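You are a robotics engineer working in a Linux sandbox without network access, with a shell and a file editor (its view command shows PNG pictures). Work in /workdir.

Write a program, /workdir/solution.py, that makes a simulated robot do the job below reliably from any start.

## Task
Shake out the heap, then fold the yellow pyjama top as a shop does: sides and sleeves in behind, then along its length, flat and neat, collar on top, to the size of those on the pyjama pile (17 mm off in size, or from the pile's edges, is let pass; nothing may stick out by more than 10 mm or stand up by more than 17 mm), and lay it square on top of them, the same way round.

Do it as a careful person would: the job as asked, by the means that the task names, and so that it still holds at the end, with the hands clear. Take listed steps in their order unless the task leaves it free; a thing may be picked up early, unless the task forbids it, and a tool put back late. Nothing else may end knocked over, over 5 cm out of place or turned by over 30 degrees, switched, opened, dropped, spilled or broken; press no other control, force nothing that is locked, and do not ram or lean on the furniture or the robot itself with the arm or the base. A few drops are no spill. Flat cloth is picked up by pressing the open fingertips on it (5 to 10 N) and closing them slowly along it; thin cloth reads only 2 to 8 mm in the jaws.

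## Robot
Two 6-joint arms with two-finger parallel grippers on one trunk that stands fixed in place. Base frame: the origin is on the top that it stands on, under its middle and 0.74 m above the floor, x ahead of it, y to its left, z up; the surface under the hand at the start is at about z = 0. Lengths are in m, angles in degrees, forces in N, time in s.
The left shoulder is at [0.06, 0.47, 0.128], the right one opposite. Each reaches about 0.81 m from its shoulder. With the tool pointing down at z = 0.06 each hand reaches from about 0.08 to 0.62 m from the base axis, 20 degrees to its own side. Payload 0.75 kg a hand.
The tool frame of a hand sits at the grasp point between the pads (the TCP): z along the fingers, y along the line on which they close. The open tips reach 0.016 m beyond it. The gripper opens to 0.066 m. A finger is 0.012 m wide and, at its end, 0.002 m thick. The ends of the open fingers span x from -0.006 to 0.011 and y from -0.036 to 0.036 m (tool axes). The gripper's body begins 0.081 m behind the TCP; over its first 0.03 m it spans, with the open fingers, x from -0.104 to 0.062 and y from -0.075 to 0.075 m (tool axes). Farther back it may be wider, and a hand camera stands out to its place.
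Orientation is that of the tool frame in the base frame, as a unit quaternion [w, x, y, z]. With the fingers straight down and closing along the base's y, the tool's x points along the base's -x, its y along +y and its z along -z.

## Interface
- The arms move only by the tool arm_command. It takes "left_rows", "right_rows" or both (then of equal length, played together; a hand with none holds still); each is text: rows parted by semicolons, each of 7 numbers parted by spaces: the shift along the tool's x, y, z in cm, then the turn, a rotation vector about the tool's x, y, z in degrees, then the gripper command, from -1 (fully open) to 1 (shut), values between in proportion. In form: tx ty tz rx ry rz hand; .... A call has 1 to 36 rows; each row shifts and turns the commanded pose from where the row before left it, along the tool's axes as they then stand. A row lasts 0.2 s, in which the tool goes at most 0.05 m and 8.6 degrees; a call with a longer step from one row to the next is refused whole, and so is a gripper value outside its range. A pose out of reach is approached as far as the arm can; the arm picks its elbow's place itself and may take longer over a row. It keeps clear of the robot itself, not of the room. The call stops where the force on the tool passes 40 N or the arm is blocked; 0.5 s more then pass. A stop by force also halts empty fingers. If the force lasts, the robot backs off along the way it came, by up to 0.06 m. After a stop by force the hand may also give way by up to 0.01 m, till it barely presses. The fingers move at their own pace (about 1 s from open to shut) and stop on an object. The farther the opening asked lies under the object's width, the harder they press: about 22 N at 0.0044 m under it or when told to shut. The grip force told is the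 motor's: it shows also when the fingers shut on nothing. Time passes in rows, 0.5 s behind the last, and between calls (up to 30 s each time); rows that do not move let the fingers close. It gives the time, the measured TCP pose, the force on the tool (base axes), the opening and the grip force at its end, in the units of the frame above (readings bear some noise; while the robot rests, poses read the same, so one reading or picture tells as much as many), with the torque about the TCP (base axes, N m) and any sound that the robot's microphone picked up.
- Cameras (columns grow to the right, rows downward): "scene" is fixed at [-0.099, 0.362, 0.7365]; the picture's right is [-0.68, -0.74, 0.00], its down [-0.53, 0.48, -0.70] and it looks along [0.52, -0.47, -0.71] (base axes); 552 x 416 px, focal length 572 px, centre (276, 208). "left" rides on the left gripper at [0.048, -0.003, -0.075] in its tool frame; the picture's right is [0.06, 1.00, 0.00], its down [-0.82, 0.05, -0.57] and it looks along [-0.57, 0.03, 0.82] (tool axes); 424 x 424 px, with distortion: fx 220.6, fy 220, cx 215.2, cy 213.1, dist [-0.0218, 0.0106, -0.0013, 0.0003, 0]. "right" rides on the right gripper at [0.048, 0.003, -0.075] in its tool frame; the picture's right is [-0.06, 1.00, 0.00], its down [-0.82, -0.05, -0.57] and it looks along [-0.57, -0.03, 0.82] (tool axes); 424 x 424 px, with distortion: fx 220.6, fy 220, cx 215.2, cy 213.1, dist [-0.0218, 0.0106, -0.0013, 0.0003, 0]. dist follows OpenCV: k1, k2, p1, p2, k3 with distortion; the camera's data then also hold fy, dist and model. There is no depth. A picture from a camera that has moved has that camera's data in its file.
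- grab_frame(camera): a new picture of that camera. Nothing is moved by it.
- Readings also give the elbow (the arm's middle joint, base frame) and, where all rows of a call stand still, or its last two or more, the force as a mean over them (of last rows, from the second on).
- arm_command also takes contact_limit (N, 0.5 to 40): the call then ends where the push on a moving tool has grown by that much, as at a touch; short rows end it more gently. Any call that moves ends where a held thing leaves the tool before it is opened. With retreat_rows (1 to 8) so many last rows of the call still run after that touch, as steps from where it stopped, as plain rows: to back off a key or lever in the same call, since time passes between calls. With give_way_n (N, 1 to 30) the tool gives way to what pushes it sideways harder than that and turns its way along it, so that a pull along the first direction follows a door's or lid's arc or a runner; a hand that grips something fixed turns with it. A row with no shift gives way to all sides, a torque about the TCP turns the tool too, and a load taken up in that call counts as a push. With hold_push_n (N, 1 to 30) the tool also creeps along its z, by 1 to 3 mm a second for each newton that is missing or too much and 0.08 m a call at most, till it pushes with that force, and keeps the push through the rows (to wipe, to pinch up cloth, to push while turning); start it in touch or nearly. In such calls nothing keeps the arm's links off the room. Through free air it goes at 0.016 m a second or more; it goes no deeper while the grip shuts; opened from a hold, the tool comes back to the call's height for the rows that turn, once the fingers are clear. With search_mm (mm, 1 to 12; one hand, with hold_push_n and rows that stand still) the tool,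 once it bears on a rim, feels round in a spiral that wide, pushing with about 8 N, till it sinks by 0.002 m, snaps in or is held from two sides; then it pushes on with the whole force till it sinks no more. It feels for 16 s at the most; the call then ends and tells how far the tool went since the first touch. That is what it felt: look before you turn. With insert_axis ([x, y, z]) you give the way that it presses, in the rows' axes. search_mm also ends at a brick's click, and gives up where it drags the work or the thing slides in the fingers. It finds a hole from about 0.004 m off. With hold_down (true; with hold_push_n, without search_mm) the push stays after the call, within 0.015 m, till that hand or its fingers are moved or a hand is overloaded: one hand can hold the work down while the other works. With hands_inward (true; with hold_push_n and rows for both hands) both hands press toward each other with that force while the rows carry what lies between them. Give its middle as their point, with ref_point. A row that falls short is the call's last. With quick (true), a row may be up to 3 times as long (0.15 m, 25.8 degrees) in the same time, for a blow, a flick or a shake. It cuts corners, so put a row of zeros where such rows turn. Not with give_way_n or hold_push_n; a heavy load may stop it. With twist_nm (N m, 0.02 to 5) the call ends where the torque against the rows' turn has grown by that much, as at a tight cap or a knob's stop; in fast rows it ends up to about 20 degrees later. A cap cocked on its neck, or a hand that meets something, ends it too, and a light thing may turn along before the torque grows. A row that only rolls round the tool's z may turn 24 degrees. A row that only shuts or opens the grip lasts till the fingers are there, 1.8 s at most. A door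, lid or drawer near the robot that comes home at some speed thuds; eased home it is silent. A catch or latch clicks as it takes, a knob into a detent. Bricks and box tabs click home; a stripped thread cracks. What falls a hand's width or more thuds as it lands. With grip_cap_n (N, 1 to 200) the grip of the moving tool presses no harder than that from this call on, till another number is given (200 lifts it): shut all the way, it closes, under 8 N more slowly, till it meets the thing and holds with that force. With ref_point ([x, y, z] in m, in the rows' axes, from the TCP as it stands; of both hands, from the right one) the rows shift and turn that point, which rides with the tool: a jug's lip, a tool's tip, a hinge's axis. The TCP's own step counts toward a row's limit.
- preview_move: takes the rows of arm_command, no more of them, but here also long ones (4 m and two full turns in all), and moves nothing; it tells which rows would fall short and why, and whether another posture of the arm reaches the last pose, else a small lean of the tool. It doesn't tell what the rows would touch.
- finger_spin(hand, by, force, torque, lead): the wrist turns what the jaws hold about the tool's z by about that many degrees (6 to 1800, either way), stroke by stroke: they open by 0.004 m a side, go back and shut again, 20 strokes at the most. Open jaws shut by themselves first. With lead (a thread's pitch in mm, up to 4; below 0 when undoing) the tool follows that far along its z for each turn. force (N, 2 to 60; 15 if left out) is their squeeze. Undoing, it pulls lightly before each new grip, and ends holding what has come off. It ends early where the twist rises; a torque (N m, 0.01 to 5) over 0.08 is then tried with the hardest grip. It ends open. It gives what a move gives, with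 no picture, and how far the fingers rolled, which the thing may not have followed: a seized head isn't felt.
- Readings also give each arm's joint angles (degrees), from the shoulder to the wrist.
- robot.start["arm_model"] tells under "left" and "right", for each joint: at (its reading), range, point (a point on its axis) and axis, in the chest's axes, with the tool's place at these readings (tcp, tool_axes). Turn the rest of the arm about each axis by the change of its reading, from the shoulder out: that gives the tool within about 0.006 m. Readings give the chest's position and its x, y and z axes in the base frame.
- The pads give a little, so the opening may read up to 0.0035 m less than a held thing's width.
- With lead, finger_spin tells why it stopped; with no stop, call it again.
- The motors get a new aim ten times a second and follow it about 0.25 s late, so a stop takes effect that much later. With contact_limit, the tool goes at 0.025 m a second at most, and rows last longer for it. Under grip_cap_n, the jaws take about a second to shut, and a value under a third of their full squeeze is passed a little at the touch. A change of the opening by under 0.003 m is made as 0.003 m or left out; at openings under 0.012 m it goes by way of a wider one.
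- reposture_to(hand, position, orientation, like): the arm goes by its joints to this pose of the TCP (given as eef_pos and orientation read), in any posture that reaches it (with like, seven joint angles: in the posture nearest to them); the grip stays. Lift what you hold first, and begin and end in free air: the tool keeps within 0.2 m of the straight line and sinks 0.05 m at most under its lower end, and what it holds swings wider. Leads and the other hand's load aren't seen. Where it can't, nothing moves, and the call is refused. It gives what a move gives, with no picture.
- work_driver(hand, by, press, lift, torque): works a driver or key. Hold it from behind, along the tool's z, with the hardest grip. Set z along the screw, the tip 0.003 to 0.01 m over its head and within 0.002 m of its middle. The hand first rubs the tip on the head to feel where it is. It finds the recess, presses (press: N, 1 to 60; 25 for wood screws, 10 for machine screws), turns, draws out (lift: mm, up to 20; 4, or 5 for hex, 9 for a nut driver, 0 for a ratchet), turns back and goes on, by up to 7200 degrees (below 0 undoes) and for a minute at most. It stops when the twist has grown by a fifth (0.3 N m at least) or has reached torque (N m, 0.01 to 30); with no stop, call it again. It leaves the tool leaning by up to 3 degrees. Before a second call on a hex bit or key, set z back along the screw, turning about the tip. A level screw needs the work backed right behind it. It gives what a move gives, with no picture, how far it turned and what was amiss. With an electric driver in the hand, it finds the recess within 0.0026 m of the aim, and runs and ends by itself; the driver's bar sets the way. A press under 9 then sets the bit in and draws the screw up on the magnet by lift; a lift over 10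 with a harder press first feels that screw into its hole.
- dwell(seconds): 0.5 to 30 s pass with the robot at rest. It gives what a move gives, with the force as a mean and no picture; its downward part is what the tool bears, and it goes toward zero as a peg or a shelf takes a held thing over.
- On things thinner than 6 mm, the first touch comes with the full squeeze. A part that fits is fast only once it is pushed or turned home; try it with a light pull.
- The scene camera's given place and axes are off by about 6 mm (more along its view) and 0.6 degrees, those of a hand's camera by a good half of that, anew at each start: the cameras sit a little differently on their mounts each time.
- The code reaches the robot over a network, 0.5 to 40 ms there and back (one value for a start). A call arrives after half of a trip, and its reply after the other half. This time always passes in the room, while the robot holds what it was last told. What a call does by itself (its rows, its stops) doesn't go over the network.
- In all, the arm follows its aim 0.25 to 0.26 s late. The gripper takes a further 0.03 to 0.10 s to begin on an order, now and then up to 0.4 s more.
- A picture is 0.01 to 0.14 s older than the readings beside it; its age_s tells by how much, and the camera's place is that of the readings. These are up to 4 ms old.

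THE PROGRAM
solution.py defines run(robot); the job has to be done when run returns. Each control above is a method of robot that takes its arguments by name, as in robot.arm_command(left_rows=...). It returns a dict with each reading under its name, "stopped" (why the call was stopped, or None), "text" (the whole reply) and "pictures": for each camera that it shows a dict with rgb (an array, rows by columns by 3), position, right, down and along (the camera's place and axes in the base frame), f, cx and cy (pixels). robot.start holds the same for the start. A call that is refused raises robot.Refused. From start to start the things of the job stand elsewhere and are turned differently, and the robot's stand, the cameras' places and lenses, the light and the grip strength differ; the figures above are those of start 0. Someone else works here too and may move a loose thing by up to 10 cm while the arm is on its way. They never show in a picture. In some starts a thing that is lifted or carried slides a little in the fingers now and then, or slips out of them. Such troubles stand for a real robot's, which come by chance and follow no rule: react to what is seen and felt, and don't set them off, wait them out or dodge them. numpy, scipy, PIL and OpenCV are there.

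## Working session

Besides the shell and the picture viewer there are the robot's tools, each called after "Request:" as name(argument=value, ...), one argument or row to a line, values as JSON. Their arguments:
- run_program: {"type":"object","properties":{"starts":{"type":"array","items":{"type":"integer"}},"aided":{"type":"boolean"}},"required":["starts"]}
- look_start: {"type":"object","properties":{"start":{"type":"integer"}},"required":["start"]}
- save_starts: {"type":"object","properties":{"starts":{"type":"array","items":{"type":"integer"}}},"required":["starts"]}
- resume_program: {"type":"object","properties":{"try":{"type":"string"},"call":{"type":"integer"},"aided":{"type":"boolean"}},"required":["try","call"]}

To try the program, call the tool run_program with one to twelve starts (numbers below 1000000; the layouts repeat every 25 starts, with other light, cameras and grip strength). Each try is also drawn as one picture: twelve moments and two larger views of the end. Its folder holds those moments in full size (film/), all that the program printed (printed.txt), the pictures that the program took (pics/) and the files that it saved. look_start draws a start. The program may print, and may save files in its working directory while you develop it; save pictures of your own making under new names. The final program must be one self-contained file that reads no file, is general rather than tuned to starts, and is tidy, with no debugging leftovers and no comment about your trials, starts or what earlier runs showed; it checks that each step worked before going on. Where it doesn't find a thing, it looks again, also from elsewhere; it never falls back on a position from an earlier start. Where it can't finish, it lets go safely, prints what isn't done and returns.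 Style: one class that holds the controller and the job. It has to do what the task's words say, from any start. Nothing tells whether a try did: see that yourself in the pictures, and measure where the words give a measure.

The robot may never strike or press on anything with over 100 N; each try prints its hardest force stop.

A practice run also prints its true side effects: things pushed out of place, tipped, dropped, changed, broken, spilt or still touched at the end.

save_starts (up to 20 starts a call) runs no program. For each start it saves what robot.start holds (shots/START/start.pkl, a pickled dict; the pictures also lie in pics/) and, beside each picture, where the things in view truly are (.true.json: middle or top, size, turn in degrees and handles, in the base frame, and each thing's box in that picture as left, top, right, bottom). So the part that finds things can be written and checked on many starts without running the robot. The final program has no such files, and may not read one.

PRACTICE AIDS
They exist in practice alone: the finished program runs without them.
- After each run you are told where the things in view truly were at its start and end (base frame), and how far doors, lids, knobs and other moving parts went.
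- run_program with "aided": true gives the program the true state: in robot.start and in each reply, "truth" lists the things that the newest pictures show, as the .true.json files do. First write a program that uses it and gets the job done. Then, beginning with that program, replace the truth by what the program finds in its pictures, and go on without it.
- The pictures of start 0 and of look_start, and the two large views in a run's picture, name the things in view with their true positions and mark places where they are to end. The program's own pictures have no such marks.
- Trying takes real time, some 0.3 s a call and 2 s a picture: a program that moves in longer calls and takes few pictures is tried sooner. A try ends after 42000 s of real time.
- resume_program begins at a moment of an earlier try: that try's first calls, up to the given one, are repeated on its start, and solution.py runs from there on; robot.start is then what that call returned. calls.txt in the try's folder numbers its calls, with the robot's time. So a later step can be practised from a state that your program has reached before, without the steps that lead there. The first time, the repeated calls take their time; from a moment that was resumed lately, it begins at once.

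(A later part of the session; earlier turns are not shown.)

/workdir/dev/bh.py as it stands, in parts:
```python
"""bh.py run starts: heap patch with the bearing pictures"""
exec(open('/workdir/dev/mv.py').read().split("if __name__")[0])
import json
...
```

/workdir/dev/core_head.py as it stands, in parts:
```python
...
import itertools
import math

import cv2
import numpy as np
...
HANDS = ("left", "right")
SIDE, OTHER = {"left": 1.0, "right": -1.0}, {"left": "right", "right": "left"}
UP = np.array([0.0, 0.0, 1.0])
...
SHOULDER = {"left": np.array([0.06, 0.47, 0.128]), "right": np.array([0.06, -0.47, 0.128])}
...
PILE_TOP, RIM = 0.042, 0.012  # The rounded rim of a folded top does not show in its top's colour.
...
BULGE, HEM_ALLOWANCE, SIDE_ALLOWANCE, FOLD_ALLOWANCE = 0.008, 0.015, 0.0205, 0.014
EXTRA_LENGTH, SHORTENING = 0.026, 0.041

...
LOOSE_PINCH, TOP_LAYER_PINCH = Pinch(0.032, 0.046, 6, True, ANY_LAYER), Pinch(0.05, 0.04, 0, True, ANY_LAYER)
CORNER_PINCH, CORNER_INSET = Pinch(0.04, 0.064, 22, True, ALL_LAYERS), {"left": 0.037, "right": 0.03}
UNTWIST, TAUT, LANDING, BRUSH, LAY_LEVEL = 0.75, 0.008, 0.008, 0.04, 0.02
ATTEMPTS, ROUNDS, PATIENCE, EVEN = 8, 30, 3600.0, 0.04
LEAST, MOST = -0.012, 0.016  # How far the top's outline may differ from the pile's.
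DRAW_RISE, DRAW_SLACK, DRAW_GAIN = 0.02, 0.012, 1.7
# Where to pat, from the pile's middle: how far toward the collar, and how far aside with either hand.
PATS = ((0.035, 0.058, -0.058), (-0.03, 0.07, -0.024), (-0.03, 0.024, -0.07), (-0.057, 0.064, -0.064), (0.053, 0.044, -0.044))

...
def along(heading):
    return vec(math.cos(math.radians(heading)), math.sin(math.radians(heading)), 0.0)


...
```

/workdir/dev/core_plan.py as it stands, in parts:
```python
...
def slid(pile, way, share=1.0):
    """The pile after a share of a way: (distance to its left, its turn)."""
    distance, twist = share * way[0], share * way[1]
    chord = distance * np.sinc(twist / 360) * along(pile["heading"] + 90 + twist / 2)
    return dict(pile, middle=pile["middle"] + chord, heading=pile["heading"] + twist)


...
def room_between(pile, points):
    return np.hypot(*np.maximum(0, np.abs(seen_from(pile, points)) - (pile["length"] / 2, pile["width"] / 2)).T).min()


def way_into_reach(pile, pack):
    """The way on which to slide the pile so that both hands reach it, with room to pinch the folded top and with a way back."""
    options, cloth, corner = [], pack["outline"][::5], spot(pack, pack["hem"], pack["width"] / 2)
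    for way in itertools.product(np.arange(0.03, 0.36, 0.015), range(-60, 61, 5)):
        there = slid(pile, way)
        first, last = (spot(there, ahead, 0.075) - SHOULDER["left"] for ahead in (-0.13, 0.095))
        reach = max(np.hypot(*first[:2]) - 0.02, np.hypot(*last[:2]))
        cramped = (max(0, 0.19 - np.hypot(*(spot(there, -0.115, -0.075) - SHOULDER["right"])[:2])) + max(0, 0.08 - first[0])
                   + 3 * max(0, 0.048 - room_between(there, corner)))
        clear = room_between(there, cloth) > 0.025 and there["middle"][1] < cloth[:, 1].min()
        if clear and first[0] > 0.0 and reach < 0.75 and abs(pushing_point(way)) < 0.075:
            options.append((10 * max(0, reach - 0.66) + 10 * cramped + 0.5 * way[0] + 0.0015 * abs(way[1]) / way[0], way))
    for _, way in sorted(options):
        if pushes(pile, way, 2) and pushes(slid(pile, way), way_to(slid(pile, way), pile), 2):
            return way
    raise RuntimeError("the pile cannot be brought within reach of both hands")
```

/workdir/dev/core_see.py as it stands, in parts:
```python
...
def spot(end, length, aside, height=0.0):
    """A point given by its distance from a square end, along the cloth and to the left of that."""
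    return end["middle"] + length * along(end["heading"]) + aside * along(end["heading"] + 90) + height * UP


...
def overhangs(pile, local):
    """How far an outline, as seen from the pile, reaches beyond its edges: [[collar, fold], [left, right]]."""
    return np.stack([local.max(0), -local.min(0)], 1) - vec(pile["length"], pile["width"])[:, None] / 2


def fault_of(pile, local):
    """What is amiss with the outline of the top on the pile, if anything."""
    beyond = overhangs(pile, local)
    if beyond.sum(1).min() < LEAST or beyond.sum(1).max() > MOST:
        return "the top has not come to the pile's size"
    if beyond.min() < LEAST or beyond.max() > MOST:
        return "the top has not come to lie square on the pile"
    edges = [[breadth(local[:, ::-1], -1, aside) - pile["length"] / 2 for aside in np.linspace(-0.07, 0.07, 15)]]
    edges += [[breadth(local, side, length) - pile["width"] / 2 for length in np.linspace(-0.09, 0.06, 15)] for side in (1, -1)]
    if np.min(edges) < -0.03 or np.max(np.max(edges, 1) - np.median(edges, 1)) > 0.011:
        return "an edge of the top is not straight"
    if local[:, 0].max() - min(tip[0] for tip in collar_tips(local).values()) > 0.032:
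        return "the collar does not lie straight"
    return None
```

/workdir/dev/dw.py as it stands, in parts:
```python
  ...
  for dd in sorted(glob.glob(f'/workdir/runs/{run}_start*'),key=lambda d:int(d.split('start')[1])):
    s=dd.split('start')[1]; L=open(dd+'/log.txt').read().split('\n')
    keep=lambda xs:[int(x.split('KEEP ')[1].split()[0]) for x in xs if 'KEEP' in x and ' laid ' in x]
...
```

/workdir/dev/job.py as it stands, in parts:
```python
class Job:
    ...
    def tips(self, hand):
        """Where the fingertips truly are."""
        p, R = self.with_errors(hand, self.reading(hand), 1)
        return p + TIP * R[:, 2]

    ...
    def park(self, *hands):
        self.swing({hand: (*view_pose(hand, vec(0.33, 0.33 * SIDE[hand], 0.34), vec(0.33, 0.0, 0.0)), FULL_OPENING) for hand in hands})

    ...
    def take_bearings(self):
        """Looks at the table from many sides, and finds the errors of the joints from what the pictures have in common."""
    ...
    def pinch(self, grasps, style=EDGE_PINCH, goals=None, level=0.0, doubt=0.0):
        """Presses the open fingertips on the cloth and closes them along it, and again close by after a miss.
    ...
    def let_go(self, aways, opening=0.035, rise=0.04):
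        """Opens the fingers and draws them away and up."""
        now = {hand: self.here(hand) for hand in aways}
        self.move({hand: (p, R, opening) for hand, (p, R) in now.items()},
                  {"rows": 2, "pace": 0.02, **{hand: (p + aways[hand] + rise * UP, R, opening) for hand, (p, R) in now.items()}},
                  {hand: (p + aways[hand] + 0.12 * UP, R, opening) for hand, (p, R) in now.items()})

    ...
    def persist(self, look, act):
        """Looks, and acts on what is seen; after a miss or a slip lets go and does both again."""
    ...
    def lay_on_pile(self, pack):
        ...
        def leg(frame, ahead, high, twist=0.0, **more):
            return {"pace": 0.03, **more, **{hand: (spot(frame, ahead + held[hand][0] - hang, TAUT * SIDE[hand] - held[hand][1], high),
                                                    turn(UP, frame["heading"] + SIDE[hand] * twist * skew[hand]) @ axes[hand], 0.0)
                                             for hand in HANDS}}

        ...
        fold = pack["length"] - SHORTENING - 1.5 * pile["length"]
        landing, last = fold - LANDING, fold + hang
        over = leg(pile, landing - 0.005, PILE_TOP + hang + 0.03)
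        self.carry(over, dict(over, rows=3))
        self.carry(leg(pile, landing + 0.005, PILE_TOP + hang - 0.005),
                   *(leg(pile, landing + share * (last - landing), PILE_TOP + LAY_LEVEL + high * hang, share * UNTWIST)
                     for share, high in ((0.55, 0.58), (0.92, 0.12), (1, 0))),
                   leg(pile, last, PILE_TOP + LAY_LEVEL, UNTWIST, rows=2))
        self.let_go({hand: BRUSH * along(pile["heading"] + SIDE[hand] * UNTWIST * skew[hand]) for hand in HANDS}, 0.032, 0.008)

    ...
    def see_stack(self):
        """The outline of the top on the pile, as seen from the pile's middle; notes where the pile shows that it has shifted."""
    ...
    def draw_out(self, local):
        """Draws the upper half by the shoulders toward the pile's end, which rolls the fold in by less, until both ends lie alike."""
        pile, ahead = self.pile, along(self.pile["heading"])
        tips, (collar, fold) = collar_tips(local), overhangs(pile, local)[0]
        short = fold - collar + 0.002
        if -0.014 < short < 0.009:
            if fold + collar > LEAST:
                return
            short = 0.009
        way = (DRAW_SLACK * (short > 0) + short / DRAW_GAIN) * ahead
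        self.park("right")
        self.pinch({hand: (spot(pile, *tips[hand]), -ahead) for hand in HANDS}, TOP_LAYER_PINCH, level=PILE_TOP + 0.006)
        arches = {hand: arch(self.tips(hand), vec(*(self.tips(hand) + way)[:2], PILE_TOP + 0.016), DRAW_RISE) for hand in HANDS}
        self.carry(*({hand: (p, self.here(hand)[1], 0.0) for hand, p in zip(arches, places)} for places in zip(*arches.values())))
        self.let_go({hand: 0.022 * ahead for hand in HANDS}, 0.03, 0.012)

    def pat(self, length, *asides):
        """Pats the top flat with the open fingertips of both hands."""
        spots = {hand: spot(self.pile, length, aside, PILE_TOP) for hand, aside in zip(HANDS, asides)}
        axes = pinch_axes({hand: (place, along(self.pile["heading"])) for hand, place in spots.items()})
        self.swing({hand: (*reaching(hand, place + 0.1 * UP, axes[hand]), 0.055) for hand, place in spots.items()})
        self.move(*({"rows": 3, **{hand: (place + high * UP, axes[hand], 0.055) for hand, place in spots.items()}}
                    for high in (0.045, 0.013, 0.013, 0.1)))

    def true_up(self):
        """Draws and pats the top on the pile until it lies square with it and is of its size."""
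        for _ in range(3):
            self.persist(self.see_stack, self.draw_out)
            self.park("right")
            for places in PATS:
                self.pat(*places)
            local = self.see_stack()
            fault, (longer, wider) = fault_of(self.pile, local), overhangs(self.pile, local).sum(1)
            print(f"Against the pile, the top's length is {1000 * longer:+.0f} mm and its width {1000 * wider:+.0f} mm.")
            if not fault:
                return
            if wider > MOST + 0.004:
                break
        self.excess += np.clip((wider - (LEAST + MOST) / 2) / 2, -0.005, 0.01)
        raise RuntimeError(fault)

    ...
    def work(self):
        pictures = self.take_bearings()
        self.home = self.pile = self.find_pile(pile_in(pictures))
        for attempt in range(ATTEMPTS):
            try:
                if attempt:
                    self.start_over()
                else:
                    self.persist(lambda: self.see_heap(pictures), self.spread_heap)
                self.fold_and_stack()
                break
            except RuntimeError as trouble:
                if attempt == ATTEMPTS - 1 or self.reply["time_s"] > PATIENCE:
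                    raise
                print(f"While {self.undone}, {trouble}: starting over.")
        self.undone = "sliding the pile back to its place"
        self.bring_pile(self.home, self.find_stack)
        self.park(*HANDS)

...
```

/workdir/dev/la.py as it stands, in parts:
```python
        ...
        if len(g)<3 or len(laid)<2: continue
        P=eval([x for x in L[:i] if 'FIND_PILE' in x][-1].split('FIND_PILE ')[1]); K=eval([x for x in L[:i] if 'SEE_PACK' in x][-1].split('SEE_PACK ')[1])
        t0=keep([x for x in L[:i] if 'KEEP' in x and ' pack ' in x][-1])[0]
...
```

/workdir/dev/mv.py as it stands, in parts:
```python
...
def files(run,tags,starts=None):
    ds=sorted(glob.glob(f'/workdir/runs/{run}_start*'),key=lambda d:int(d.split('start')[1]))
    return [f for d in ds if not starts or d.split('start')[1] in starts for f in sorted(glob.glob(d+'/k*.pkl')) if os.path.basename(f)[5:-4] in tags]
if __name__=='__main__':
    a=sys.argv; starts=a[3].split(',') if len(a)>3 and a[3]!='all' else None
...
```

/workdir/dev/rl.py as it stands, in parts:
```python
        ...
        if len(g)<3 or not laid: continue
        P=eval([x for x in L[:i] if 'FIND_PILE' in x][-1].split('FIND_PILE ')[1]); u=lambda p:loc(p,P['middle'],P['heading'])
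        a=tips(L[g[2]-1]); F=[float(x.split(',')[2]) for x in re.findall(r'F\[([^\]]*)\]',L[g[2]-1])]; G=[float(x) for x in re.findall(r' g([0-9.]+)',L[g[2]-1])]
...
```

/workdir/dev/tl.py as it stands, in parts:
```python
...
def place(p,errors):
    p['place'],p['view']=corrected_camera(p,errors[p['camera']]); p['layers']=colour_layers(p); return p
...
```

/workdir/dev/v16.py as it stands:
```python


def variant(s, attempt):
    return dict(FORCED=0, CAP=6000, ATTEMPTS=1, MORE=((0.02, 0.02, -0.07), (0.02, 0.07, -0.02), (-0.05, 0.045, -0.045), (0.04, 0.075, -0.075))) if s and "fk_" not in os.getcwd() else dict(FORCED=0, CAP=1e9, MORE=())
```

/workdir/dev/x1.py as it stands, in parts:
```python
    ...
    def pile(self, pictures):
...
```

```bash
cd /workdir/dev; python3 - <<'E'
import re
def sub(f,a,b):
    s=open(f).read(); assert s.count(a)==1,(f,a,s.count(a)); open(f,'w').write(s.replace(a,b))
sub('core_head.py','''PATS = ((0.035, 0.058, -0.058), (-0.03, 0.07, -0.024), (-0.03, 0.024, -0.07), (-0.057, 0.064, -0.064), (0.053, 0.044, -0.044))''',
'''PATS = ((0.035, 0.058, -0.058), (0.02, 0.02, -0.07), (0.02, 0.07, -0.02), (-0.03, 0.07, -0.024), (-0.03, 0.024, -0.07),
        (-0.057, 0.064, -0.064), (0.04, 0.075, -0.075), (0.053, 0.044, -0.044))''')
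sub('core_head.py','{"left": 0.037, "right": 0.03}','{"left": 0.037, "right": 0.034}')
sub('core_head.py','EXTRA_LENGTH, SHORTENING = 0.026, 0.041','EXTRA_LENGTH, SHORTENING = 0.028, 0.043')
sub('core_head.py','''UNTWIST, TAUT, LANDING, BRUSH, LAY_LEVEL = 0.75, 0.008, 0.008, 0.04, 0.02
ATTEMPTS, ROUNDS, PATIENCE, EVEN = 8, 30, 3600.0, 0.04
LEAST, MOST = -0.012, 0.016  # How far the top's outline may differ from the pile's.
''','''UNTWIST, TAUT, LANDING, BRUSH, LAY_LEVEL = 0.75, 0.008, 0.008, 0.04, 0.02
SAG = {"left": 0.004, "right": 0.0}  # At the pile the left arm is stretched out.
EVEN, LEAST, MOST = 0.04, -0.012, 0.016  # How uneven a folded side may be, and how far the top's outline may differ from the pile's.
ATTEMPTS, ROUNDS = 8, 30
PATIENCE = 9500.0  # No new attempt is begun after so many seconds by the clock, which leaves time to put things right.
''')
sub('core_head.py','import math\n','import math\nimport time\n')
sub('job.py','TAUT * SIDE[hand] - held[hand][1], high),','TAUT * SIDE[hand] - held[hand][1], high + SAG[hand]),')
sub('job.py','''        self.let_go({hand: BRUSH * along(pile["heading"] + SIDE[hand] * UNTWIST * skew[hand]) for hand in HANDS}, 0.032, 0.008)''',
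'''        self.let_go({hand: BRUSH * along(pile["heading"] + SIDE[hand] * UNTWIST * skew[hand]) + SAG[hand] * UP for hand in HANDS}, 0.032, 0.008)''')
sub('job.py','''        self.pinch({hand: (spot(pile, *tips[hand]), -ahead) for hand in HANDS}, TOP_LAYER_PINCH, level=PILE_TOP + 0.006)''',
'''        self.pinch({hand: (spot(pile, length, np.clip(aside, -0.078, 0.078)), -ahead) for hand, (length, aside) in tips.items()},
                   TOP_LAYER_PINCH, level=PILE_TOP + 0.006)''')
sub('job.py','''            self.persist(self.see_stack, self.draw_out)
            self.park("right")
            for places in PATS:
                self.pat(*places)
            local = self.see_stack()
''','''            local = self.persist(self.see_stack, self.draw_out)
            if mendable(self.pile, local):
                self.park("right")
                for places in PATS:
                    self.pat(*places)
                local = self.see_stack()
''')
sub('job.py','''            if wider > MOST + 0.004:
                break''','''            if not mendable(self.pile, local):
                break''')
sub('job.py','''        short = fold - collar + 0.002
        if -0.014 < short < 0.009:''','''        short = fold - collar + 0.002
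        if not mendable(pile, local):
            return
        if -0.014 < short < 0.009:''')
sub('job.py','''        pictures = self.take_bearings()
        self.home''','''        deadline, pictures = time.monotonic() + PATIENCE, self.take_bearings()
        self.home''')
sub('job.py','self.reply["time_s"] > PATIENCE','time.monotonic() > deadline')
sub('core_see.py','''def fault_of(pile, local):''','''def mendable(pile, local):
    """Whether the sides of an outline lie nearly right on the pile, as only its ends can be drawn into place."""
    left, right = overhangs(pile, local)[1]
    return all(LEAST - 0.005 < beyond < MOST + 0.005 for beyond in (left, right, left + right))


def fault_of(pile, local):''')
E
cat > /tmp/wr2.py <<'E'
exec(open('/workdir/dev/mv.py').read().split("if __name__")[0])
src=open('/workdir/dev/core_plan.py').read()
exec(src); old=way_into_reach
exec(src.replace('0.048 - room_between','0.06 - room_between'))
array=np.array
for run in ('033','034'):
  for dd in sorted(glob.glob(f'/workdir/runs/{run}_start*')):
    L=open(dd+'/log.txt').read().split('\n')
    for i,l in enumerate(L):
        if 'WAY_INTO_REACH' not in l: continue
        P=eval([x for x in L[:i] if 'FIND_PILE' in x][-1].split('FIND_PILE ')[1]); K=eval([x for x in L[:i] if 'SEE_PACK' in x][-1].split('SEE_PACK ')[1])
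        K['outline']=np.repeat([spot(K,a,s*(K['width']/2+0.004))[:2] for a in np.arange(0,0.22,0.01) for s in (1,-1)],5,0)
        out=[]
        for w in (old(P,K),way_into_reach(P,K)):
            t=slid(P,w); first,last=(spot(t, ahead, 0.075) - SHOULDER["left"] for ahead in (-0.13, 0.095))
            out.append('(%.3f %3d) hd %3d room %.3f reach %.3f first %.3f'%(*w,t['heading'],room_between(t,spot(K,K['hem'],K['width']/2)),max(np.hypot(*first[:2]) - 0.02, np.hypot(*last[:2])),first[0]))
        print(run,dd.split('start')[1],out[0],out[1] if out[0]!=out[1] else '',sep=' | ')
E
time python3 /tmp/wr2.py; python3 dw.py 033,034 2>&1 | cut -c1-220 | head -40
```

```text
033 | 202 | (0.225   0) hd  22 room 0.099 reach 0.659 first 0.097 | 
033 | 204 | (0.270  55) hd  29 room 0.117 reach 0.666 first 0.235 | 
033 | 205 | (0.225   0) hd  12 room 0.081 reach 0.657 first 0.109 | 
033 | 208 | (0.240  25) hd  25 room 0.115 reach 0.656 first 0.170 | 
033 | 209 | (0.180   5) hd   2 room 0.051 reach 0.649 first 0.088 | (0.165   5) hd   2 room 0.066 reach 0.662 first 0.088
033 | 211 | (0.300  20) hd  22 room 0.095 reach 0.654 first 0.185 | 
033 | 213 | (0.180   0) hd  32 room 0.124 reach 0.658 first 0.158 | 
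033 | 215 | (0.165  35) hd  22 room 0.087 reach 0.657 first 0.164 | 
033 | 218 | (0.225  40) hd  28 room 0.117 reach 0.665 first 0.197 | 
033 | 221 | (0.255  -5) hd  29 room 0.117 reach 0.657 first 0.104 | 
033 | 222 | (0.195  30) hd  24 room 0.126 reach 0.657 first 0.204 | 
034 | 225 | (0.210   5) hd   7 room 0.085 reach 0.665 first 0.161 | 
034 | 226 | (0.255 -15) hd   0 room 0.049 reach 0.653 first 0.088 | (0.240 -10) hd   5 room 0.071 reach 0.653 first 0.073
034 | 228 | (0.120 -10) hd  21 room 0.105 reach 0.681 first 0.003 | 
034 | 231 | (0.225  20) hd  21 room 0.090 reach 0.659 first 0.125 | 
034 | 232 | (0.150 -10) hd  18 room 0.104 reach 0.653 first 0.076 | 
034 | 234 | (0.180   5) hd   2 room 0.049 reach 0.651 first 0.090 | (0.165   5) hd   2 room 0.064 reach 0.664 first 0.090
034 | 235 | (0.195   0) hd  15 room 0.082 reach 0.662 first 0.134 | 
034 | 237 | (0.195  25) hd  10 room 0.062 reach 0.668 first 0.153 | 
034 | 239 | (0.195 -20) hd   0 room 0.060 reach 0.669 first 0.058 | 
034 | 242 | (0.180  15) hd   1 room 0.052 reach 0.661 first 0.109 | (0.165  20) hd   6 room 0.073 reach 0.659 first 0.095
034 | 244 | (0.210  45) hd  28 room 0.123 reach 0.658 first 0.188 | 
034 | 249 | (0.195   0) hd  18 room 0.090 reach 0.666 first 0.131 | 
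202 -40  18   1  -4 ->  -7  10   2  -5 | d  33  -8 way  42  42 at  23  10 g 32 38  neck  55  37 hem  34  25 d  -2   0 cuffs d  20   9 z  49  40
204 -26  12  10  -6 ->   3  -2  11  -7 | d  29 -14 way  35  32 at  44  33 g 76 7  neck  81  27 hem  51  33 d  19  19 cuffs d  28  22 z  45  37
205 -24  10  -4  16 ->  -7  -3  -3  13 | d  17 -13 way  28  27 at  42  39 g 65 53  neck  78   2 hem  46  34 d  20  13 cuffs d  21  17 z  40  36
208 -37  17  -1  11 ->   2  -7   1   9 | d  38 -24 way  38  39 at  23  20 g 73 62  neck  71  33 hem  34  23 d  24  18 cuffs d  34  23 z  45  33
209 -53  33  17 -23 ->  -3   3  38 -27 | d  50 -30 way  56  57 at   7   5 g 77 63  neck  50  30 hem  21  -4 d  41  43 cuffs d  49  37 z  40  36
211 -17   9   3  -2 ->   5   3   7  -5 | d  22  -6 way  23  23 at  23  38 g 76 67  neck  86  14 hem  40  19 d   7   9 cuffs d  16  10 z  45  37
213 -34  14  -4   2 ->   8  -8   2  -3 | d  43 -22 way  31  35 at  26  27 g 78 65  neck  66  40 hem  48  21 d  34  31 cuffs d  40  24 z  51  34
215 -35  18  -5   8 ->  -1   0  -2   8 | d  34 -18 way  41  40 at   8  16 g 88 88  neck  38  51 hem  32  26 d  37  36 cuffs d  35  33 z  54  41
218 -24  15   6   0 ->  -5   0  15 -10 | d  19 -16 way  30  31 at  26  31 g 82 66  neck  58  34 hem  48  17 d  27  17 cuffs d  30  17 z  43  39
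221 -37  14  -1   2 ->   3   0   6  -7 | d  40 -13 way  30  37 at  13  24 g 71 17  neck  44  29 hem  43  25 d  20   6 cuffs d  30  17 z  69  34
222 -57  31   8   0 ->  -6   5   7  -7 | d  51 -25 way  60  61 at  -3   5 g 79 59  neck  34  51 hem  28  15 d  47  43 cuffs d  53  37 z  40  35
225 -56  23  -9  11 ->  -6  -6  -8   4 | d  49 -29 way  54  52 at   1  10 g 37 65  neck  27  65 hem  28  -4 d  47  39 cuffs d  52  37 z  59  34
226  -7 -13  22 -18 ->  13 -19  17 -23 | d  20  -6 way  13  14 at  49  58 g 66 2  neck  84  30 hem  58  51 d  27   8 cuffs d  11   8 z  44  32
226  11 -18  26 -31 ->   9 -15  27 -37 | d  -2   3 way -17 -15 at  71  77 g 47 55  neck 114  -7 hem  86  59 d -12  -6 cuffs d  -4  -3 z  32  34
226  28 -32  53 -65 ->   9 -15  54 -68 | d -19  17 way -35 -32 at  57  82 g 62 31  neck 125 -29 hem  91  70 d -12 -14 cuffs d -37 -19 z  33  36
228 -38  12  -7   9 ->   6 -15   0   1 | d  44 -27 way  28  36 at  20  21 g 72 3  neck  51  53 hem  46  36 d  33  26 cuffs d  39  22 z  69  35
228  10 -13   2   1 ->  -3 -11   2   0 | d -13   2 way  -9 -13 at  74  58 g 42 52  neck 104 -29 hem  79  63 d  -2  -6 cuffs d  -2  -4 z  33  34
231 -32   9  13  -8 ->  -5  -2  16 -18 | d  28 -11 way  34  31 at  23  21 g 4 18  neck  70  26 hem  57   1 d   9  -1 cuffs d  27   6 z  49  37
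232 -36  20 -10   8 ->  -7   5 -11  10 | d  29 -15 way  42  40 at  14  22 g 69 59  neck  48  35 hem  46  34 d   3  13 cuffs d  32  15 z  62  35
234 -43  23  -2 -12 ->   3  -4   6 -12 | d  46 -27 way  48  47 at  17  23 g 83 44  neck  60  31 hem  42  16 d  39  35 cuffs d  47  35 z  48  32
235 -25  18  19 -20 ->   2  11  33 -21 | d  27  -7 way  33  34 at  34  11 g 62 55  neck  67  20 hem  37 -10 d  23  12 cuffs d  24  21 z  52  41
235   2  11  34 -21 ->   8   6  37 -20 | d   6  -5 way  15  13 at  61  29 g 7 66  neck  86  11 hem  61   3 d   0   1 cuffs d  13  14 z  41  40
237 -19   6   4   1 ->   0  -8   6   2 | d  19 -14 way  18  22 at  32  32 g 7 7  neck  85  22 hem  68  35 d   7  11 cuffs d  23  13 z  46  36
239 -37  10   2   3 ->  -2 -13   8  -5 | d  35 -24 way  37  37 at  17  28 g 53 4  neck  34  45 hem  26  31 d  40  21 cuffs d  35  20 z  63  41
242 -27  12 -12  16 ->  -4  -5 -11  15 | d  23 -17 way  31  32 at  34  16 g 72 38  neck  76  38 hem  51  49 d  23  11 cuffs d  23  10 z  54  37
244 -28  19   1  10 ->   4   6   2  11 | d  31 -12 way  35  35 at  24  27 g 47 67  neck  66  39 hem  65  36 d   4  19 cuffs d  38  22 z  41  34
249 -35  17  -6   4 ->   6  -6   5  -2 | d  41 -23 way  35  37 at  24  17 g 9 47  neck  59  33 hem  30  11 d  34  35 cuffs d  38  27 z  51  34
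real	0m4.626s
user	0m4.759s
sys	0m0.040s
```

```bash
cd /workdir/dev; sed -i 's/0.048 - room_between/0.06 - room_between/' core_plan.py; python3 - <<'E'
def sub(f,a,b):
    s=open(f).read(); assert s.count(a)==1,(f,a,s.count(a)); open(f,'w').write(s.replace(a,b))
sub('job.py','''skew[hand]) + SAG[hand] * UP for hand in HANDS}, 0.032, 0.008)''','''skew[hand]) + 2 * SAG[hand] * UP for hand in HANDS},
                    0.032, 0.008)''')
E
./mk devrun.py v16.py; time REDO=1 ./fk; cat /tmp/a.txt | cut -c1-150 | head -30
```

```text
26:
Against the pile, the top's length is -4 mm and its width -2 mm.
While laying the top on the pile, pretend: starting over.
Against the pile, the top's length is -4 mm and its width -2 mm.
done
0 real 21
sim time 984 releases 21
Against the pile, the top's length is -4 mm and its width -2 mm.
While laying the top on the pile, pretend: starting over.
Against the pile, the top's length is -5 mm and its width -2 mm.
done
1 real 20
sim time 981 releases 21
Against the pile, the top's length is -4 mm and its width -2 mm.
While laying the top on the pile, pretend: starting over.
Against the pile, the top's length is -4 mm and its width -2 mm.
done
2 real 20
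sim time 993 releases 21
Against the pile, the top's length is -5 mm and its width -2 mm.
While laying the top on the pile, pretend: starting over.
Against the pile, the top's length is -4 mm and its width -2 mm.
done
3 real 23
sim time 985 releases 21
Against the pile, the top's length is -4 mm and its width -2 mm.
While laying the top on the pile, pretend: starting over.
Against the pile, the top's length is -4 mm and its width -2 mm.
done
4 real 21
sim time 990 releases 21
real	4m38.622s
user	8m11.016s
sys	0m36.684s
```

```bash
cd /workdir/dev; cat core_cam.py; sed -n 1,200p core_see.py; cat fake2.py
```

```text
def camera_axes(picture):
    u, _, v = np.linalg.svd(np.stack([picture["right"], picture["down"], picture["along"]], 1))
    return u @ v


def lens(picture):
    K = np.array([[picture["f"], 0, picture["cx"]], [0, picture.get("fy", picture["f"]), picture["cy"]], [0, 0, 1]], float)
    return K, np.asarray(picture.get("dist", np.zeros(5)), float)


def sight_rays(picture, pixels):
    """Unit directions, in the camera's axes, of pixels."""
    flat = cv2.undistortPoints(np.asarray(pixels, float).reshape(-1, 1, 2), *lens(picture)).reshape(-1, 2)
    rays = np.c_[flat, np.ones(len(flat))]
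    return rays / np.linalg.norm(rays, axis=1, keepdims=True)


def finger_mask(picture):
    """The pixels that the open fingers hide in a hand camera's picture."""
    mask = np.zeros(picture["rgb"].shape[:2], np.uint8)
    if "dist" in picture:
        cv2.fillPoly(mask, [np.array([(160, 150), (0, 188), (0, 424), (80, 424), (165, 195)]),
                            np.array([(278, 150), (424, 188), (424, 424), (345, 424), (275, 195)])], 1)
    return mask


def features(picture):
    """Sight rays and descriptors of the picture's distinct spots, the black robot left out."""
    rgb = picture["rgb"]
    value = cv2.GaussianBlur(rgb.max(2), (0, 0), 2)
    hidden = cv2.dilate((value < 0.42 * np.median(value)).astype(np.uint8), np.ones((7, 7), np.uint8)) | finger_mask(picture)
    spots, described = cv2.SIFT_create(700, contrastThreshold=0.012).detectAndCompute(
        cv2.cvtColor(rgb, cv2.COLOR_RGB2GRAY), 255 * (1 - hidden))
    if len(spots) < 2:
        return np.zeros((0, 3)), np.zeros((0, 128), np.float32)
    return sight_rays(picture, [s.pt for s in spots]), np.sqrt(described / (described.sum(1, keepdims=True) + 1e-9))


def corrected_camera(picture, errors):
    """Place and axes of a camera, given the errors of its mount and of its arm's joint readings."""
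    position, axes = np.asarray(picture["position"], float), picture["axes"]
    mount_turn = cv2.Rodrigues(errors[6:9])[0]
    if picture["camera"] == "scene":
        return position + errors[9:], mount_turn @ axes
    p, R = forward_kinematics(picture["camera"], picture["joints"])[:2]
    q, S = forward_kinematics(picture["camera"], picture["joints"] + np.degrees(errors[:6]))[:2]
    return q + S @ (R.T @ (position - p) + errors[9:]), S @ mount_turn @ R.T @ axes


def calibrate(pictures):
    """Errors of joints and mounts that make the sight rays to matching spots meet; and the rays that do, per camera."""
    found = [features(picture) for picture in pictures]
    matcher, pairs = cv2.BFMatcher(), []
    for i, (rays_i, described_i) in enumerate(found):
        for j, (rays_j, described_j) in enumerate(found[:i]):
            if min(len(rays_i), len(rays_j)) < 2 or np.linalg.norm(pictures[i]["position"] - pictures[j]["position"]) < 0.02:
                continue
            good = [m for m, second in matcher.knnMatch(described_i, described_j, k=2) if m.distance < 0.78 * second.distance]
            if len(good) >= 6:
                pairs += [(i, j, *rays_i[m.queryIdx], *rays_j[m.trainIdx]) for m in good]
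    if not pairs:
        raise RuntimeError("the cameras show nothing to take their bearings from")
    pairs = np.array(pairs)
    first, second = pairs[:, 0].astype(int), pairs[:, 1].astype(int)
    cameras = HANDS + ("scene",)
    owner = np.array([cameras.index(picture["camera"]) for picture in pictures])
    arm_spread = [0.02, 0.01, 0.01] + [0.06] * 3 + [0.005] * 3 + [0.003] * 3
    spread = np.array(arm_spread * 2 + [1e-6] * 6 + [0.008] * 3 + [0.006] * 3)

    def misses(x):
        placed = [corrected_camera(picture, x.reshape(3, 12)[k]) for picture, k in zip(pictures, owner)]
        positions, axes = np.array([c[0] for c in placed]), np.array([c[1] for c in placed])
        a = np.einsum("nij,nj->ni", axes[first], pairs[:, 2:5])
        b = np.einsum("nij,nj->ni", axes[second], pairs[:, 5:8])
        base = positions[first] - positions[second]
        normal_a, normal_b = np.cross(base, a), np.cross(base, b)
        return (a * normal_b).sum(1) / np.sqrt((normal_a ** 2).sum(1) + (normal_b ** 2).sum(1) + 1e-12)

    x = np.zeros(len(spread))
    for scale in [0.06] * 3 + [0.03] * 3 + [0.012] * 3 + [0.006] * 3 + [0.003] * 5:
        miss = misses(x)
        weight = 0.3 / scale ** 2 / (1 + (miss / scale) ** 2) ** 2
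        slopes = np.stack([(misses(x + 1e-6 * step) - miss) / 1e-6 for step in np.eye(len(x))], 1)
        x -= np.linalg.solve(slopes.T @ (slopes * weight[:, None]) + np.diag(spread ** -2.0),
                             slopes.T @ (weight * miss) + x / spread ** 2)
    meet = np.abs(misses(x)) < 0.004
    support = {camera: int(np.sum(meet & ((owner[first] == k) | (owner[second] == k)))) for k, camera in enumerate(cameras)}
    return dict(zip(cameras, x.reshape(3, 12))), support


def cells_to_table(cells):
    """Table coordinates of OpenCV points (column, row) of the plan view."""
    return PLAN_CORNER + CELL * np.asarray(cells, float).reshape(-1, 2)[:, ::-1]


def project(picture, points):
    """Pixels of points and their distance ahead of the camera."""
    local = (np.asarray(points, np.float32) - picture["place"].astype(np.float32)) @ picture["view"].astype(np.float32)
    depth = np.maximum(local[..., 2], 1e-3)
    x, y = np.clip(local[..., 0] / depth, -1.6, 1.6), np.clip(local[..., 1] / depth, -1.6, 1.6)
    K, (k1, k2, p1, p2, k3) = lens(picture)
    r2 = x * x + y * y
    radial = 1 + r2 * (k1 + r2 * (k2 + r2 * k3))
    u = K[0, 0] * (x * radial + 2 * p1 * x * y + p2 * (r2 + 2 * x * x)) + K[0, 2]
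    v = K[1, 1] * (y * radial + p1 * (r2 + 2 * y * y) + 2 * p2 * x * y) + K[1, 2]
    return np.stack([u, v], -1).astype(np.float32), depth


def plan_points(height, step=1):
    rows, columns = np.mgrid[:PLAN_SHAPE[0]:step, :PLAN_SHAPE[1]:step]
    return np.stack([PLAN_CORNER[0] + CELL * rows, PLAN_CORNER[1] + CELL * columns, np.full(rows.shape, height)], -1).astype(np.float32)


def colour_layers(picture):
    """Per pixel, from 0 to 255: yellow cloth, the pile's top, white print, and not hidden by the robot.

    Colours are judged against the wood of the table in the same picture.
    """
    def chroma(blur):
        smooth = cv2.GaussianBlur(picture["rgb"].astype(np.float32), (0, 0), blur)
        log = np.log(smooth + 3)
        return np.stack([log[..., 0] - log[..., 1], log[..., 1] - log[..., 2], smooth.max(2)], -1)

    fine, coarse, fingers = chroma(0.7), chroma(1.6), finger_mask(picture)
    on_table = cv2.remap(coarse * (1 - fingers)[..., None], project(picture, plan_points(0.0, 3))[0], None, cv2.INTER_NEAREST)
    warm = on_table[(on_table[..., 0] > 0.08) & (on_table[..., 1] > 0.2) & (on_table[..., 2] > 35)]
    if len(warm) < 50:
        return np.zeros(fingers.shape + (4,), np.uint8)
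    tint = warm[:, 1] - warm[:, 0]
    wood = np.median(warm[tint < np.percentile(tint, 15) + 0.16], 0)
    red, yellow = fine[..., 0] - wood[0], fine[..., 1] - wood[1]
    neutral = (np.abs(coarse[..., 0] - wood[0] + 0.25) < 0.22) & (np.abs(coarse[..., 1] - wood[1] + 0.42) < 0.25)
    robot = (neutral & (coarse[..., 2] < 0.55 * wood[2])) | (coarse[..., 2] < 0.2 * wood[2])
    hidden = cv2.dilate(cv2.morphologyEx(robot.astype(np.uint8), cv2.MORPH_OPEN, square(5)) | fingers,
                        square(7))
    cloth = np.clip((yellow - red - 0.05) / 0.26, 0, 1) * (red > -0.3) * (yellow > 0)
    pile = np.clip((-red - 0.2) / 0.35, 0, 1) * np.clip((yellow + 0.8) / 0.2, 0, 1)
    white = (yellow < -0.25) & (red > -0.42) & (fine[..., 2] > 0.85 * wood[2])
    return (255 * np.stack([cloth, pile, white, 1 - hidden], -1)).round().astype(np.uint8)


def plan_views(pictures, height):
    """Each picture's colour layers laid on a level plane, and how much each cell of it counts."""
    points = plan_points(height)
    for picture in pictures:
        pixels, depth = project(picture, points)
        flat = cv2.remap(picture["layers"], pixels, None, cv2.INTER_LINEAR) / np.float32(255)
        steep = (picture["place"][2] - height) / np.linalg.norm(points - picture["place"].astype(np.float32), axis=2)
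        yield flat[..., :3], (flat[..., 3] > 0.99) * np.clip(steep - 0.35, 0, 1) ** 2 / depth ** 2 * picture.get("trust", 1)


def plan(pictures, height):
    """The blended plan view: layers for cloth, pile and print, and where anything was seen."""
    blend = total = 0
    for layers, weight in plan_views(pictures, height):
        blend, total = blend + layers * weight[..., None], total + weight
    return blend / (total[..., None] + 1e-9), total > 0


def square(size):
    return np.ones((size, size), np.uint8)


def area(mask):
    return float(mask.sum()) * CELL ** 2


def centre_of(patch):
    return vec(*cells_to_table(cv2.findNonZero(patch)).mean(0), 0.0)


def largest_patch(mask):
    """The largest connected part of a mask, with its holes filled."""
    mask = cv2.morphologyEx(mask.astype(np.uint8), cv2.MORPH_OPEN, square(3))
    contours = cv2.findContours(mask, cv2.RETR_EXTERNAL, cv2.CHAIN_APPROX_NONE)[0]
    patch = np.zeros(mask.shape, np.uint8)
    if contours:
        cv2.drawContours(patch, [max(contours, key=cv2.contourArea)], -1, 1, cv2.FILLED)
    return patch


def outline(patch):
    """Points on the table round a patch."""
    contours = cv2.findContours(patch, cv2.RETR_EXTERNAL, cv2.CHAIN_APPROX_NONE)[0]
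    if not contours:
        raise RuntimeError("the cloth is not to be seen")
    return cells_to_table(max(contours, key=len))


def cloth_in(pictures, height):
    """The yellow top in plan: its patch, the white print on it, and whether all of its edge is in view."""
    layers, seen = plan(pictures, height)
    yellow = largest_patch(layers[..., 0] > 0.5)
    hull = cv2.fillConvexPoly(np.zeros_like(yellow), cv2.convexHull(cv2.findNonZero(yellow)), 1) if yellow.any() else yellow
    white = cv2.morphologyEx((layers[..., 2] > 0.5).astype(np.uint8), cv2.MORPH_OPEN, square(3)) & hull
    patch = largest_patch(cv2.morphologyEx(yellow | white, cv2.MORPH_CLOSE, square(3)))
    return {"patch": patch, "white": white, "height": height,
            "whole": area(patch) > LEAST_AREA and area(cv2.dilate(patch, square(5)) & (1 - patch) & ~seen) < 0.0002}


def bared(cloth, pictures):
    """How much of the place where the cloth was seen shows none in newer pictures."""
    layers, seen = plan(pictures, cloth["height"])
    inside = cv2.erode(cloth["patch"], square(13)) & (1 - cv2.dilate(cloth["white"], square(21)))
    return area(cv2.morphologyEx(inside & seen & (np.maximum(layers[..., 0], layers[..., 2]) < 0.2), cv2.MORPH_OPEN, square(9)))


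def footprint(pictures, patch, height=0.006):
    """The part of the table, at or near a patch, that cloth covers from all sides."""
    bare = sum(weight * ((np.maximum(layers[..., 0], layers[..., 2]) < 0.3) - 0.12) for layers, weight in plan_views(pictures, height))
    return largest_patch((bare < 0) & cv2.dilate(patch, square(41)))


def distance_field(patch):
    """A function that tells how far points lie outside a patch (below zero: inside)."""
    field = cv2.distanceTransform(1 - patch, cv2.DIST_L2, 5) - cv2.distanceTransform(patch, cv2.DIST_L2, 5)
    field = CELL * (field - 0.5 * np.sign(field))
    return lambda points: map_coordinates(field, ((np.asarray(points)[:, :2] - PLAN_CORNER) / CELL).T, order=1, mode="nearest")


def tip_of(patch, point, radius=0.035):
    """The direction in which the cloth spreads from a point of its outline."""
    near = cells_to_table(cv2.findNonZero(patch)) - point[:2]
    return unit(vec(*near[np.linalg.norm(near, axis=1) < radius].mean(0), 0.0))


def far_ends(patch):
    """The two points of a patch that lie farthest apart."""
    hull = [vec(*point, 0) for point in cv2.convexHull(outline(patch).astype(np.float32)).reshape(-1, 2)]
    return max(itertools.combinations(hull, 2), key=lambda two: np.linalg.norm(two[0] - two[1]))


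def extreme(patch, heading):
    """The point of a patch that lies farthest toward a heading."""
    edge = outline(patch)
    return vec(*edge[np.argmax(edge @ along(heading)[:2])], 0)


def corners_toward(patch, heading):
    """The two corners of a patch's end toward a heading, far enough apart for both hands."""
    for skew in (45, 58, 68):
        corners = extreme(patch, heading - skew), extreme(patch, heading + skew)
        if np.linalg.norm(corners[0] - corners[1]) > 0.14:
            return corners
    return far_ends(patch)


def spot(end, length, aside, height=0.0):
    """A point given by its distance from a square end, along the cloth and to the left of that."""
    return end["middle"] + length * along(end["heading"]) + aside * along(end["heading"] + 90) + height * UP


def seen_from(end, points):
    """Distances of table points from a square end, along the cloth and to the left of that."""
    return (np.asarray(points)[..., :2] - end["middle"][:2]) @ np.stack([along(end["heading"]), along(end["heading"] + 90)], 1)[:2]


def square_end(patch, width, depth, near=None):
    """The end of a patch that is most like the end of a strip of this width, with straight sides `depth` long.

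    Gives its middle, the heading into the cloth, its width, the share of its edges that lie as they should,
    the length of the patch and its outline as seen from there.
    """
    distance = distance_field(patch)
    across, down = np.linspace(-0.45, 0.45, 31), np.linspace(0.012, depth, 20)

    def misses(x):
        end = {"middle": vec(x[0], x[1], 0), "heading": 1000 * x[2]}
        return distance(np.vstack([spot(end, 0.0, x[3] * across[:, None])] + [spot(end, down[:, None], side * x[3] / 2) for side in (-1, 1)]))

    edge = outline(patch)
    centre = centre_of(patch)[:2]
    corners = cv2.approxPolyDP(cv2.convexHull(edge.astype(np.float32)), 0.004, True).reshape(-1, 2)
    guesses = []
    for a, b in itertools.permutations(corners.astype(float), 2):
        heading = heading_of(b - a) + 90
        if 0.6 * width < np.linalg.norm(b - a) < 1.25 * width and along(heading)[:2] @ (centre - a) > 0:
            if near is None or abs(wrapped(heading - near)) < 35:
                guesses.append(vec(*(a + b) / 2, heading / 1000, np.linalg.norm(b - a)))
    fits = []
    for x in sorted(guesses, key=lambda x: np.minimum(np.abs(misses(x)), 0.03).sum())[:6]:
        for scale in (0.01, 0.003):
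            x = least_squares(misses, x, loss="cauchy", f_scale=scale, x_scale=0.01, diff_step=1e-3, max_nfev=25).x
        fit = np.mean(1 / (1 + (misses(x) / 0.007) ** 4))
        fits.append((fit - 2 * abs(x[3] - width), {"middle": vec(x[0], x[1], 0), "heading": wrapped(1000 * x[2]), "width": x[3], "fit": fit}))
    if not fits:
        return None
    end = max(fits, key=lambda item: item[0])[1]
    local = seen_from(end, edge)
    return dict(end, length=local[np.abs(local[:, 1]) < 0.085, 0].max() + CELL / 2, local=local)
"""kinematic stand-in with a flat painted world"""
import random, pickle, sys, os, glob, json, numpy as np, cv2
from scipy.spatial.transform import Rotation as Rot
src = open('/workdir/solution.py').read(); ns = {}; exec(src, ns); globals().update({k: v for k, v in ns.items() if not k.startswith('__')})
def shirt(kind, hem, heading):
    e = {"middle": vec(*hem, 0), "heading": heading}
    h = {"flat": [(0, .162), (.25, .162), (.245, .22), (.33, .236), (.375, .155), (.43, .058), (.41, 0)],
         "flop": [(0, .162), (.2, .162), (.26, .24), (.28, .22), (.28, 0)], "strip": [(0, .095), (.41, .095), (.43, .058), (.41, 0)],
         "laid": [(0, .095), (.21, .095), (.229, .058), (.21, 0)], "pack": [(.19, .095), (.41, .095), (.43, .058), (.41, 0)]}[kind]
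    P = np.array([spot(e, *q, {"laid": 0.056, "pack": 0.014, "strip": 0.009}.get(kind, 0)) for q in h + [(a, -b) for a, b in h[::-1]]])
    return P, [spot(e, .015, .15), spot(e, .015, -.15), spot(e, .32, -.25), spot(e, .32, .25)]
class Fake:
    class Refused(Exception): pass
    def __init__(s, n):
        s.start = pickle.load(open(f'/workdir/shots/{n}/start.pkl', 'rb')); s.cur = dict(s.start); s.t = 0; s.n = n
        s.P = {h: (np.array(s.start[h + '_eef_pos']), Rot.from_quat(np.roll(s.start[h + '_orientation'], -1))) for h in HANDS}
        s.mount = {}
        for h in HANDS:
            p, R = s.P[h]; pic = s.start['pictures'][h]; s.mount[h] = (R.inv().apply(pic['position'] - p), R.inv().as_matrix() @ camera_axes(pic))
        for f in glob.glob(f'/workdir/shots/{n}/pics/*.true.json'):
            for t in json.load(open(f))['things']:
                if 'folded' in t['name'] and t['centre'][2] > 0.025: s.pile = t
        s.B = n % 25 in (2, 5, 8, 9, 11, 12, 20, 21, 23); s.releases = 0; s.closed = False; s.low = 9; s.gap = 9
    def arm_command(s, quick=False, **kw):
        for h in HANDS:
            if h + '_rows' not in kw: continue
            p, R = s.P[h]; rows = [np.array(r.split(), float) for r in kw[h + '_rows'].split(';')]; k = 3 if quick else 1
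            assert len(rows) <= 36
            for r in rows:
                assert np.linalg.norm(r[:3]) <= 5.0 * k and np.linalg.norm(r[3:6]) <= 8.6 * k and abs(r[6]) <= 1, r
                p = p + R.apply(r[:3] / 100); R = R * Rot.from_rotvec(r[3:6], degrees=True)
                if s.t > 3 and not feasible(h, p, R.as_matrix(), -0.5): print('infeasible', s.t, h, p.round(3), inverse_kinematics(h, p, R.as_matrix()))
            if 'hold_push_n' in kw: p = p + 0.008 * R.apply(kw.get('insert_axis', [0, 0, 1]))
            s.P[h] = (p, R); s.cur[h + '_eef_pos'] = list(p); s.cur[h + '_orientation'] = list(np.roll(R.as_quat(), 1)); s.cur[h + '_finger_gap'] = max(0.004, 0.033 * (1 - r[6]))
            if 'hold_push_n' in kw: s.P[h] = (p + 0.005 * R.apply(kw.get('insert_axis', [0, 0, 1])), R)
            q = inverse_kinematics(h, p, R.as_matrix()) * JOINT_SIGN[h]; s.cur[h + '_joint angles'] = list(np.insert(q, 2, 0))
        closed = any(s.cur[h + '_finger_gap'] < 0.005 for h in HANDS); s.releases += s.closed and not closed; s.closed = closed
        s.t += 0.5 + 0.2 * len(rows); s.cur['time_s'] = s.t; s.cur['stopped'] = None
        if closed and 'hold_push_n' not in kw and random.random() < s.chance:
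            s.cur['stopped'] = 'left the tool'; s.cur[random.choice([h for h in HANDS if s.cur[h + '_finger_gap'] < 0.005]) + '_finger_gap'] = 0.0
        return dict(s.cur)
    def dwell(s, seconds):
        s.t += seconds; return dict(s.cur)
    def reposture_to(s, hand, position, orientation, like=None):
        s.P[hand] = (np.array(position), Rot.from_quat(np.roll(orientation, -1))); s.t += 1
        return dict(s.cur)
    state = 'heap'; chance = float(os.environ.get('SLIP', 0))
    def world(s):
        k = s.state; hem, hd = (0.548, 0.05), 178
        if k == 'heap': return np.array([(.2, .07, 0), (.224, .156, 0), (.33, .14, 0), (.39, .02, 0), (.344, -.056, 0), (.25, -.03, 0)]) + float(os.environ.get('SHIFT', 0)) * along(137.5 * s.n), None, None
        if k == 'bunch': return np.array([(.2, .12, 0), (.3, .2, 0), (.55, .28, 0), (.6, .15, 0), (.5, .08, 0), (.3, .07, 0)]), None, None
        if k == 'lay1': return (*shirt('flop', (0.49, 0.03), 176), vec(0.25, 0.04, 0) if s.B else None)
        if k == 'opened': return (*shirt('flop', (0.54, 0.09), 176), vec(0.3, 0.09, 0) if s.B else None)
        if k == 'across': return (*shirt('flop', (0.34, -0.03), 92), None)
        if k == 'near': return (*shirt('flat', (0.165, 0.05), 2), vec(0.42, 0.04, 0))
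        if k == 'laid':
            e = {"middle": vec(*s.pile['centre'][:2], 0), "heading": s.pile['yaw'] + 90}
            return (*shirt('laid', spot(e, -0.1145, 0)[:2], e['heading']), spot(e, -0.04, 0, 0.056))
        return (*shirt(k, hem, hd), None)
    def grab_frame(s, camera):
        pic = dict(s.start['pictures'][camera])
        if camera in HANDS:
            p, R = s.P[camera]; pic['position'] = p + R.apply(s.mount[camera][0]); pic['right'], pic['down'], pic['along'] = (R.as_matrix() @ s.mount[camera][1]).T
        pic['place'], pic['view'] = np.array(pic['position']), camera_axes(pic)
        im = np.zeros_like(pic['rgb']); im[:] = (165, 120, 78)
        def fill(P, c):
            P = np.vstack([np.linspace(a, b, 20) for a, b in zip(P, np.roll(P, -1, 0))]); cv2.fillPoly(im, [np.round(project(pic, P)[0] * 8).astype('i4')], c, cv2.LINE_AA, 3)
        disc = lambda c: np.array([c + 0.03 * along(a) for a in range(0, 360, 20)])
        e = {"middle": vec(*s.pile['centre'][:2], 0.04), "heading": s.pile['yaw'] + 90}
        fill(np.array([spot(e, *q) for q in ((-.11, .09), (.095, .09), (.11, .055), (.095, 0), (.11, -.055), (.095, -.09), (-.11, -.09))]), (60, 130, 120)); fill(disc(spot(e, -0.04, 0)), (220, 220, 215))
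        P, own, moon = s.world(); fill(P, (175, 138, 58))
        if moon is not None: fill(disc(moon), (220, 220, 215))
        pic['rgb'] = im; s.t += 0.05
        return dict(s.cur, pictures={camera: pic}, truth=[dict(name='yellow', neck=[0,0,1], top_z=0, own_corners=0)])
def hook(r):
    J = ns['Job']
    def after(name, f):
        def g(self, *a):
            out = getattr(J, name)(self, *a); f(self, *a); return out
        setattr(ns['Dev'], name, g)
    to = lambda k: lambda self, *a: setattr(r, 'state', k)
    after('slide', lambda self, way: setattr(r, 'pile', dict(centre=self.pile['middle'], yaw=self.pile['heading'] - 90)))
    for name, k in dict(spread_heap='lay1', shake_open='opened', lay_across='across', fold_sides='strip', fold_length='pack', lay_on_pile='laid').items(): after(name, to(k))
    after('lay_by_hem', lambda self, top, side, far: setattr(r, 'state', 'flat' if far else 'near'))
    def clear(self, patch):
        if caller_is('fetch'): r.state = 'bunch'
        else: J.check_clear(self, patch)
    caller_is = lambda n: sys._getframe(2).f_code.co_name == n
    ns['Dev'].check_clear = clear
    fails = [1] * int(os.environ.get('REDO', 0))
    def check(self, *a):
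        if fails: fails.pop(); raise RuntimeError('pretend')
    after('true_up', check)
if __name__ == '__main__':
    ns['calibrate'] = lambda pics: ({c: np.zeros(12) for c in HANDS + ('scene',)}, {c: 9999 for c in HANDS + ('scene',)})
    for n in sys.argv[1:]:
        os.system(f'rm -rf /tmp/fk_start{n}; mkdir -p /tmp/fk_start{n}'); os.chdir(f'/tmp/fk_start{n}'); random.seed(int(n))
        r = Fake(int(n)); hook(r); ns['run'](r); sys.stdout.write(f'sim time {round(r.t)} releases {r.releases}\n')
```

```bash
cd /workdir/dev; for f in core_head core_cam core_see core_plan job; do cp $f.py old/${f}_035.py; done; cp ../solution.py old/solution_035.py
tail -12 ../solution.py
```

```text
            with contextlib.suppress(RuntimeError, self.robot.Refused):
                step()


def run(robot):
    job = Job(robot)
    try:
        job.work()
        print("The top lies folded on the pile.")
    except (RuntimeError, robot.Refused) as trouble:
        job.give_up()
        print(f"Not done: {job.undone}, and what follows it, since {trouble}.")
```

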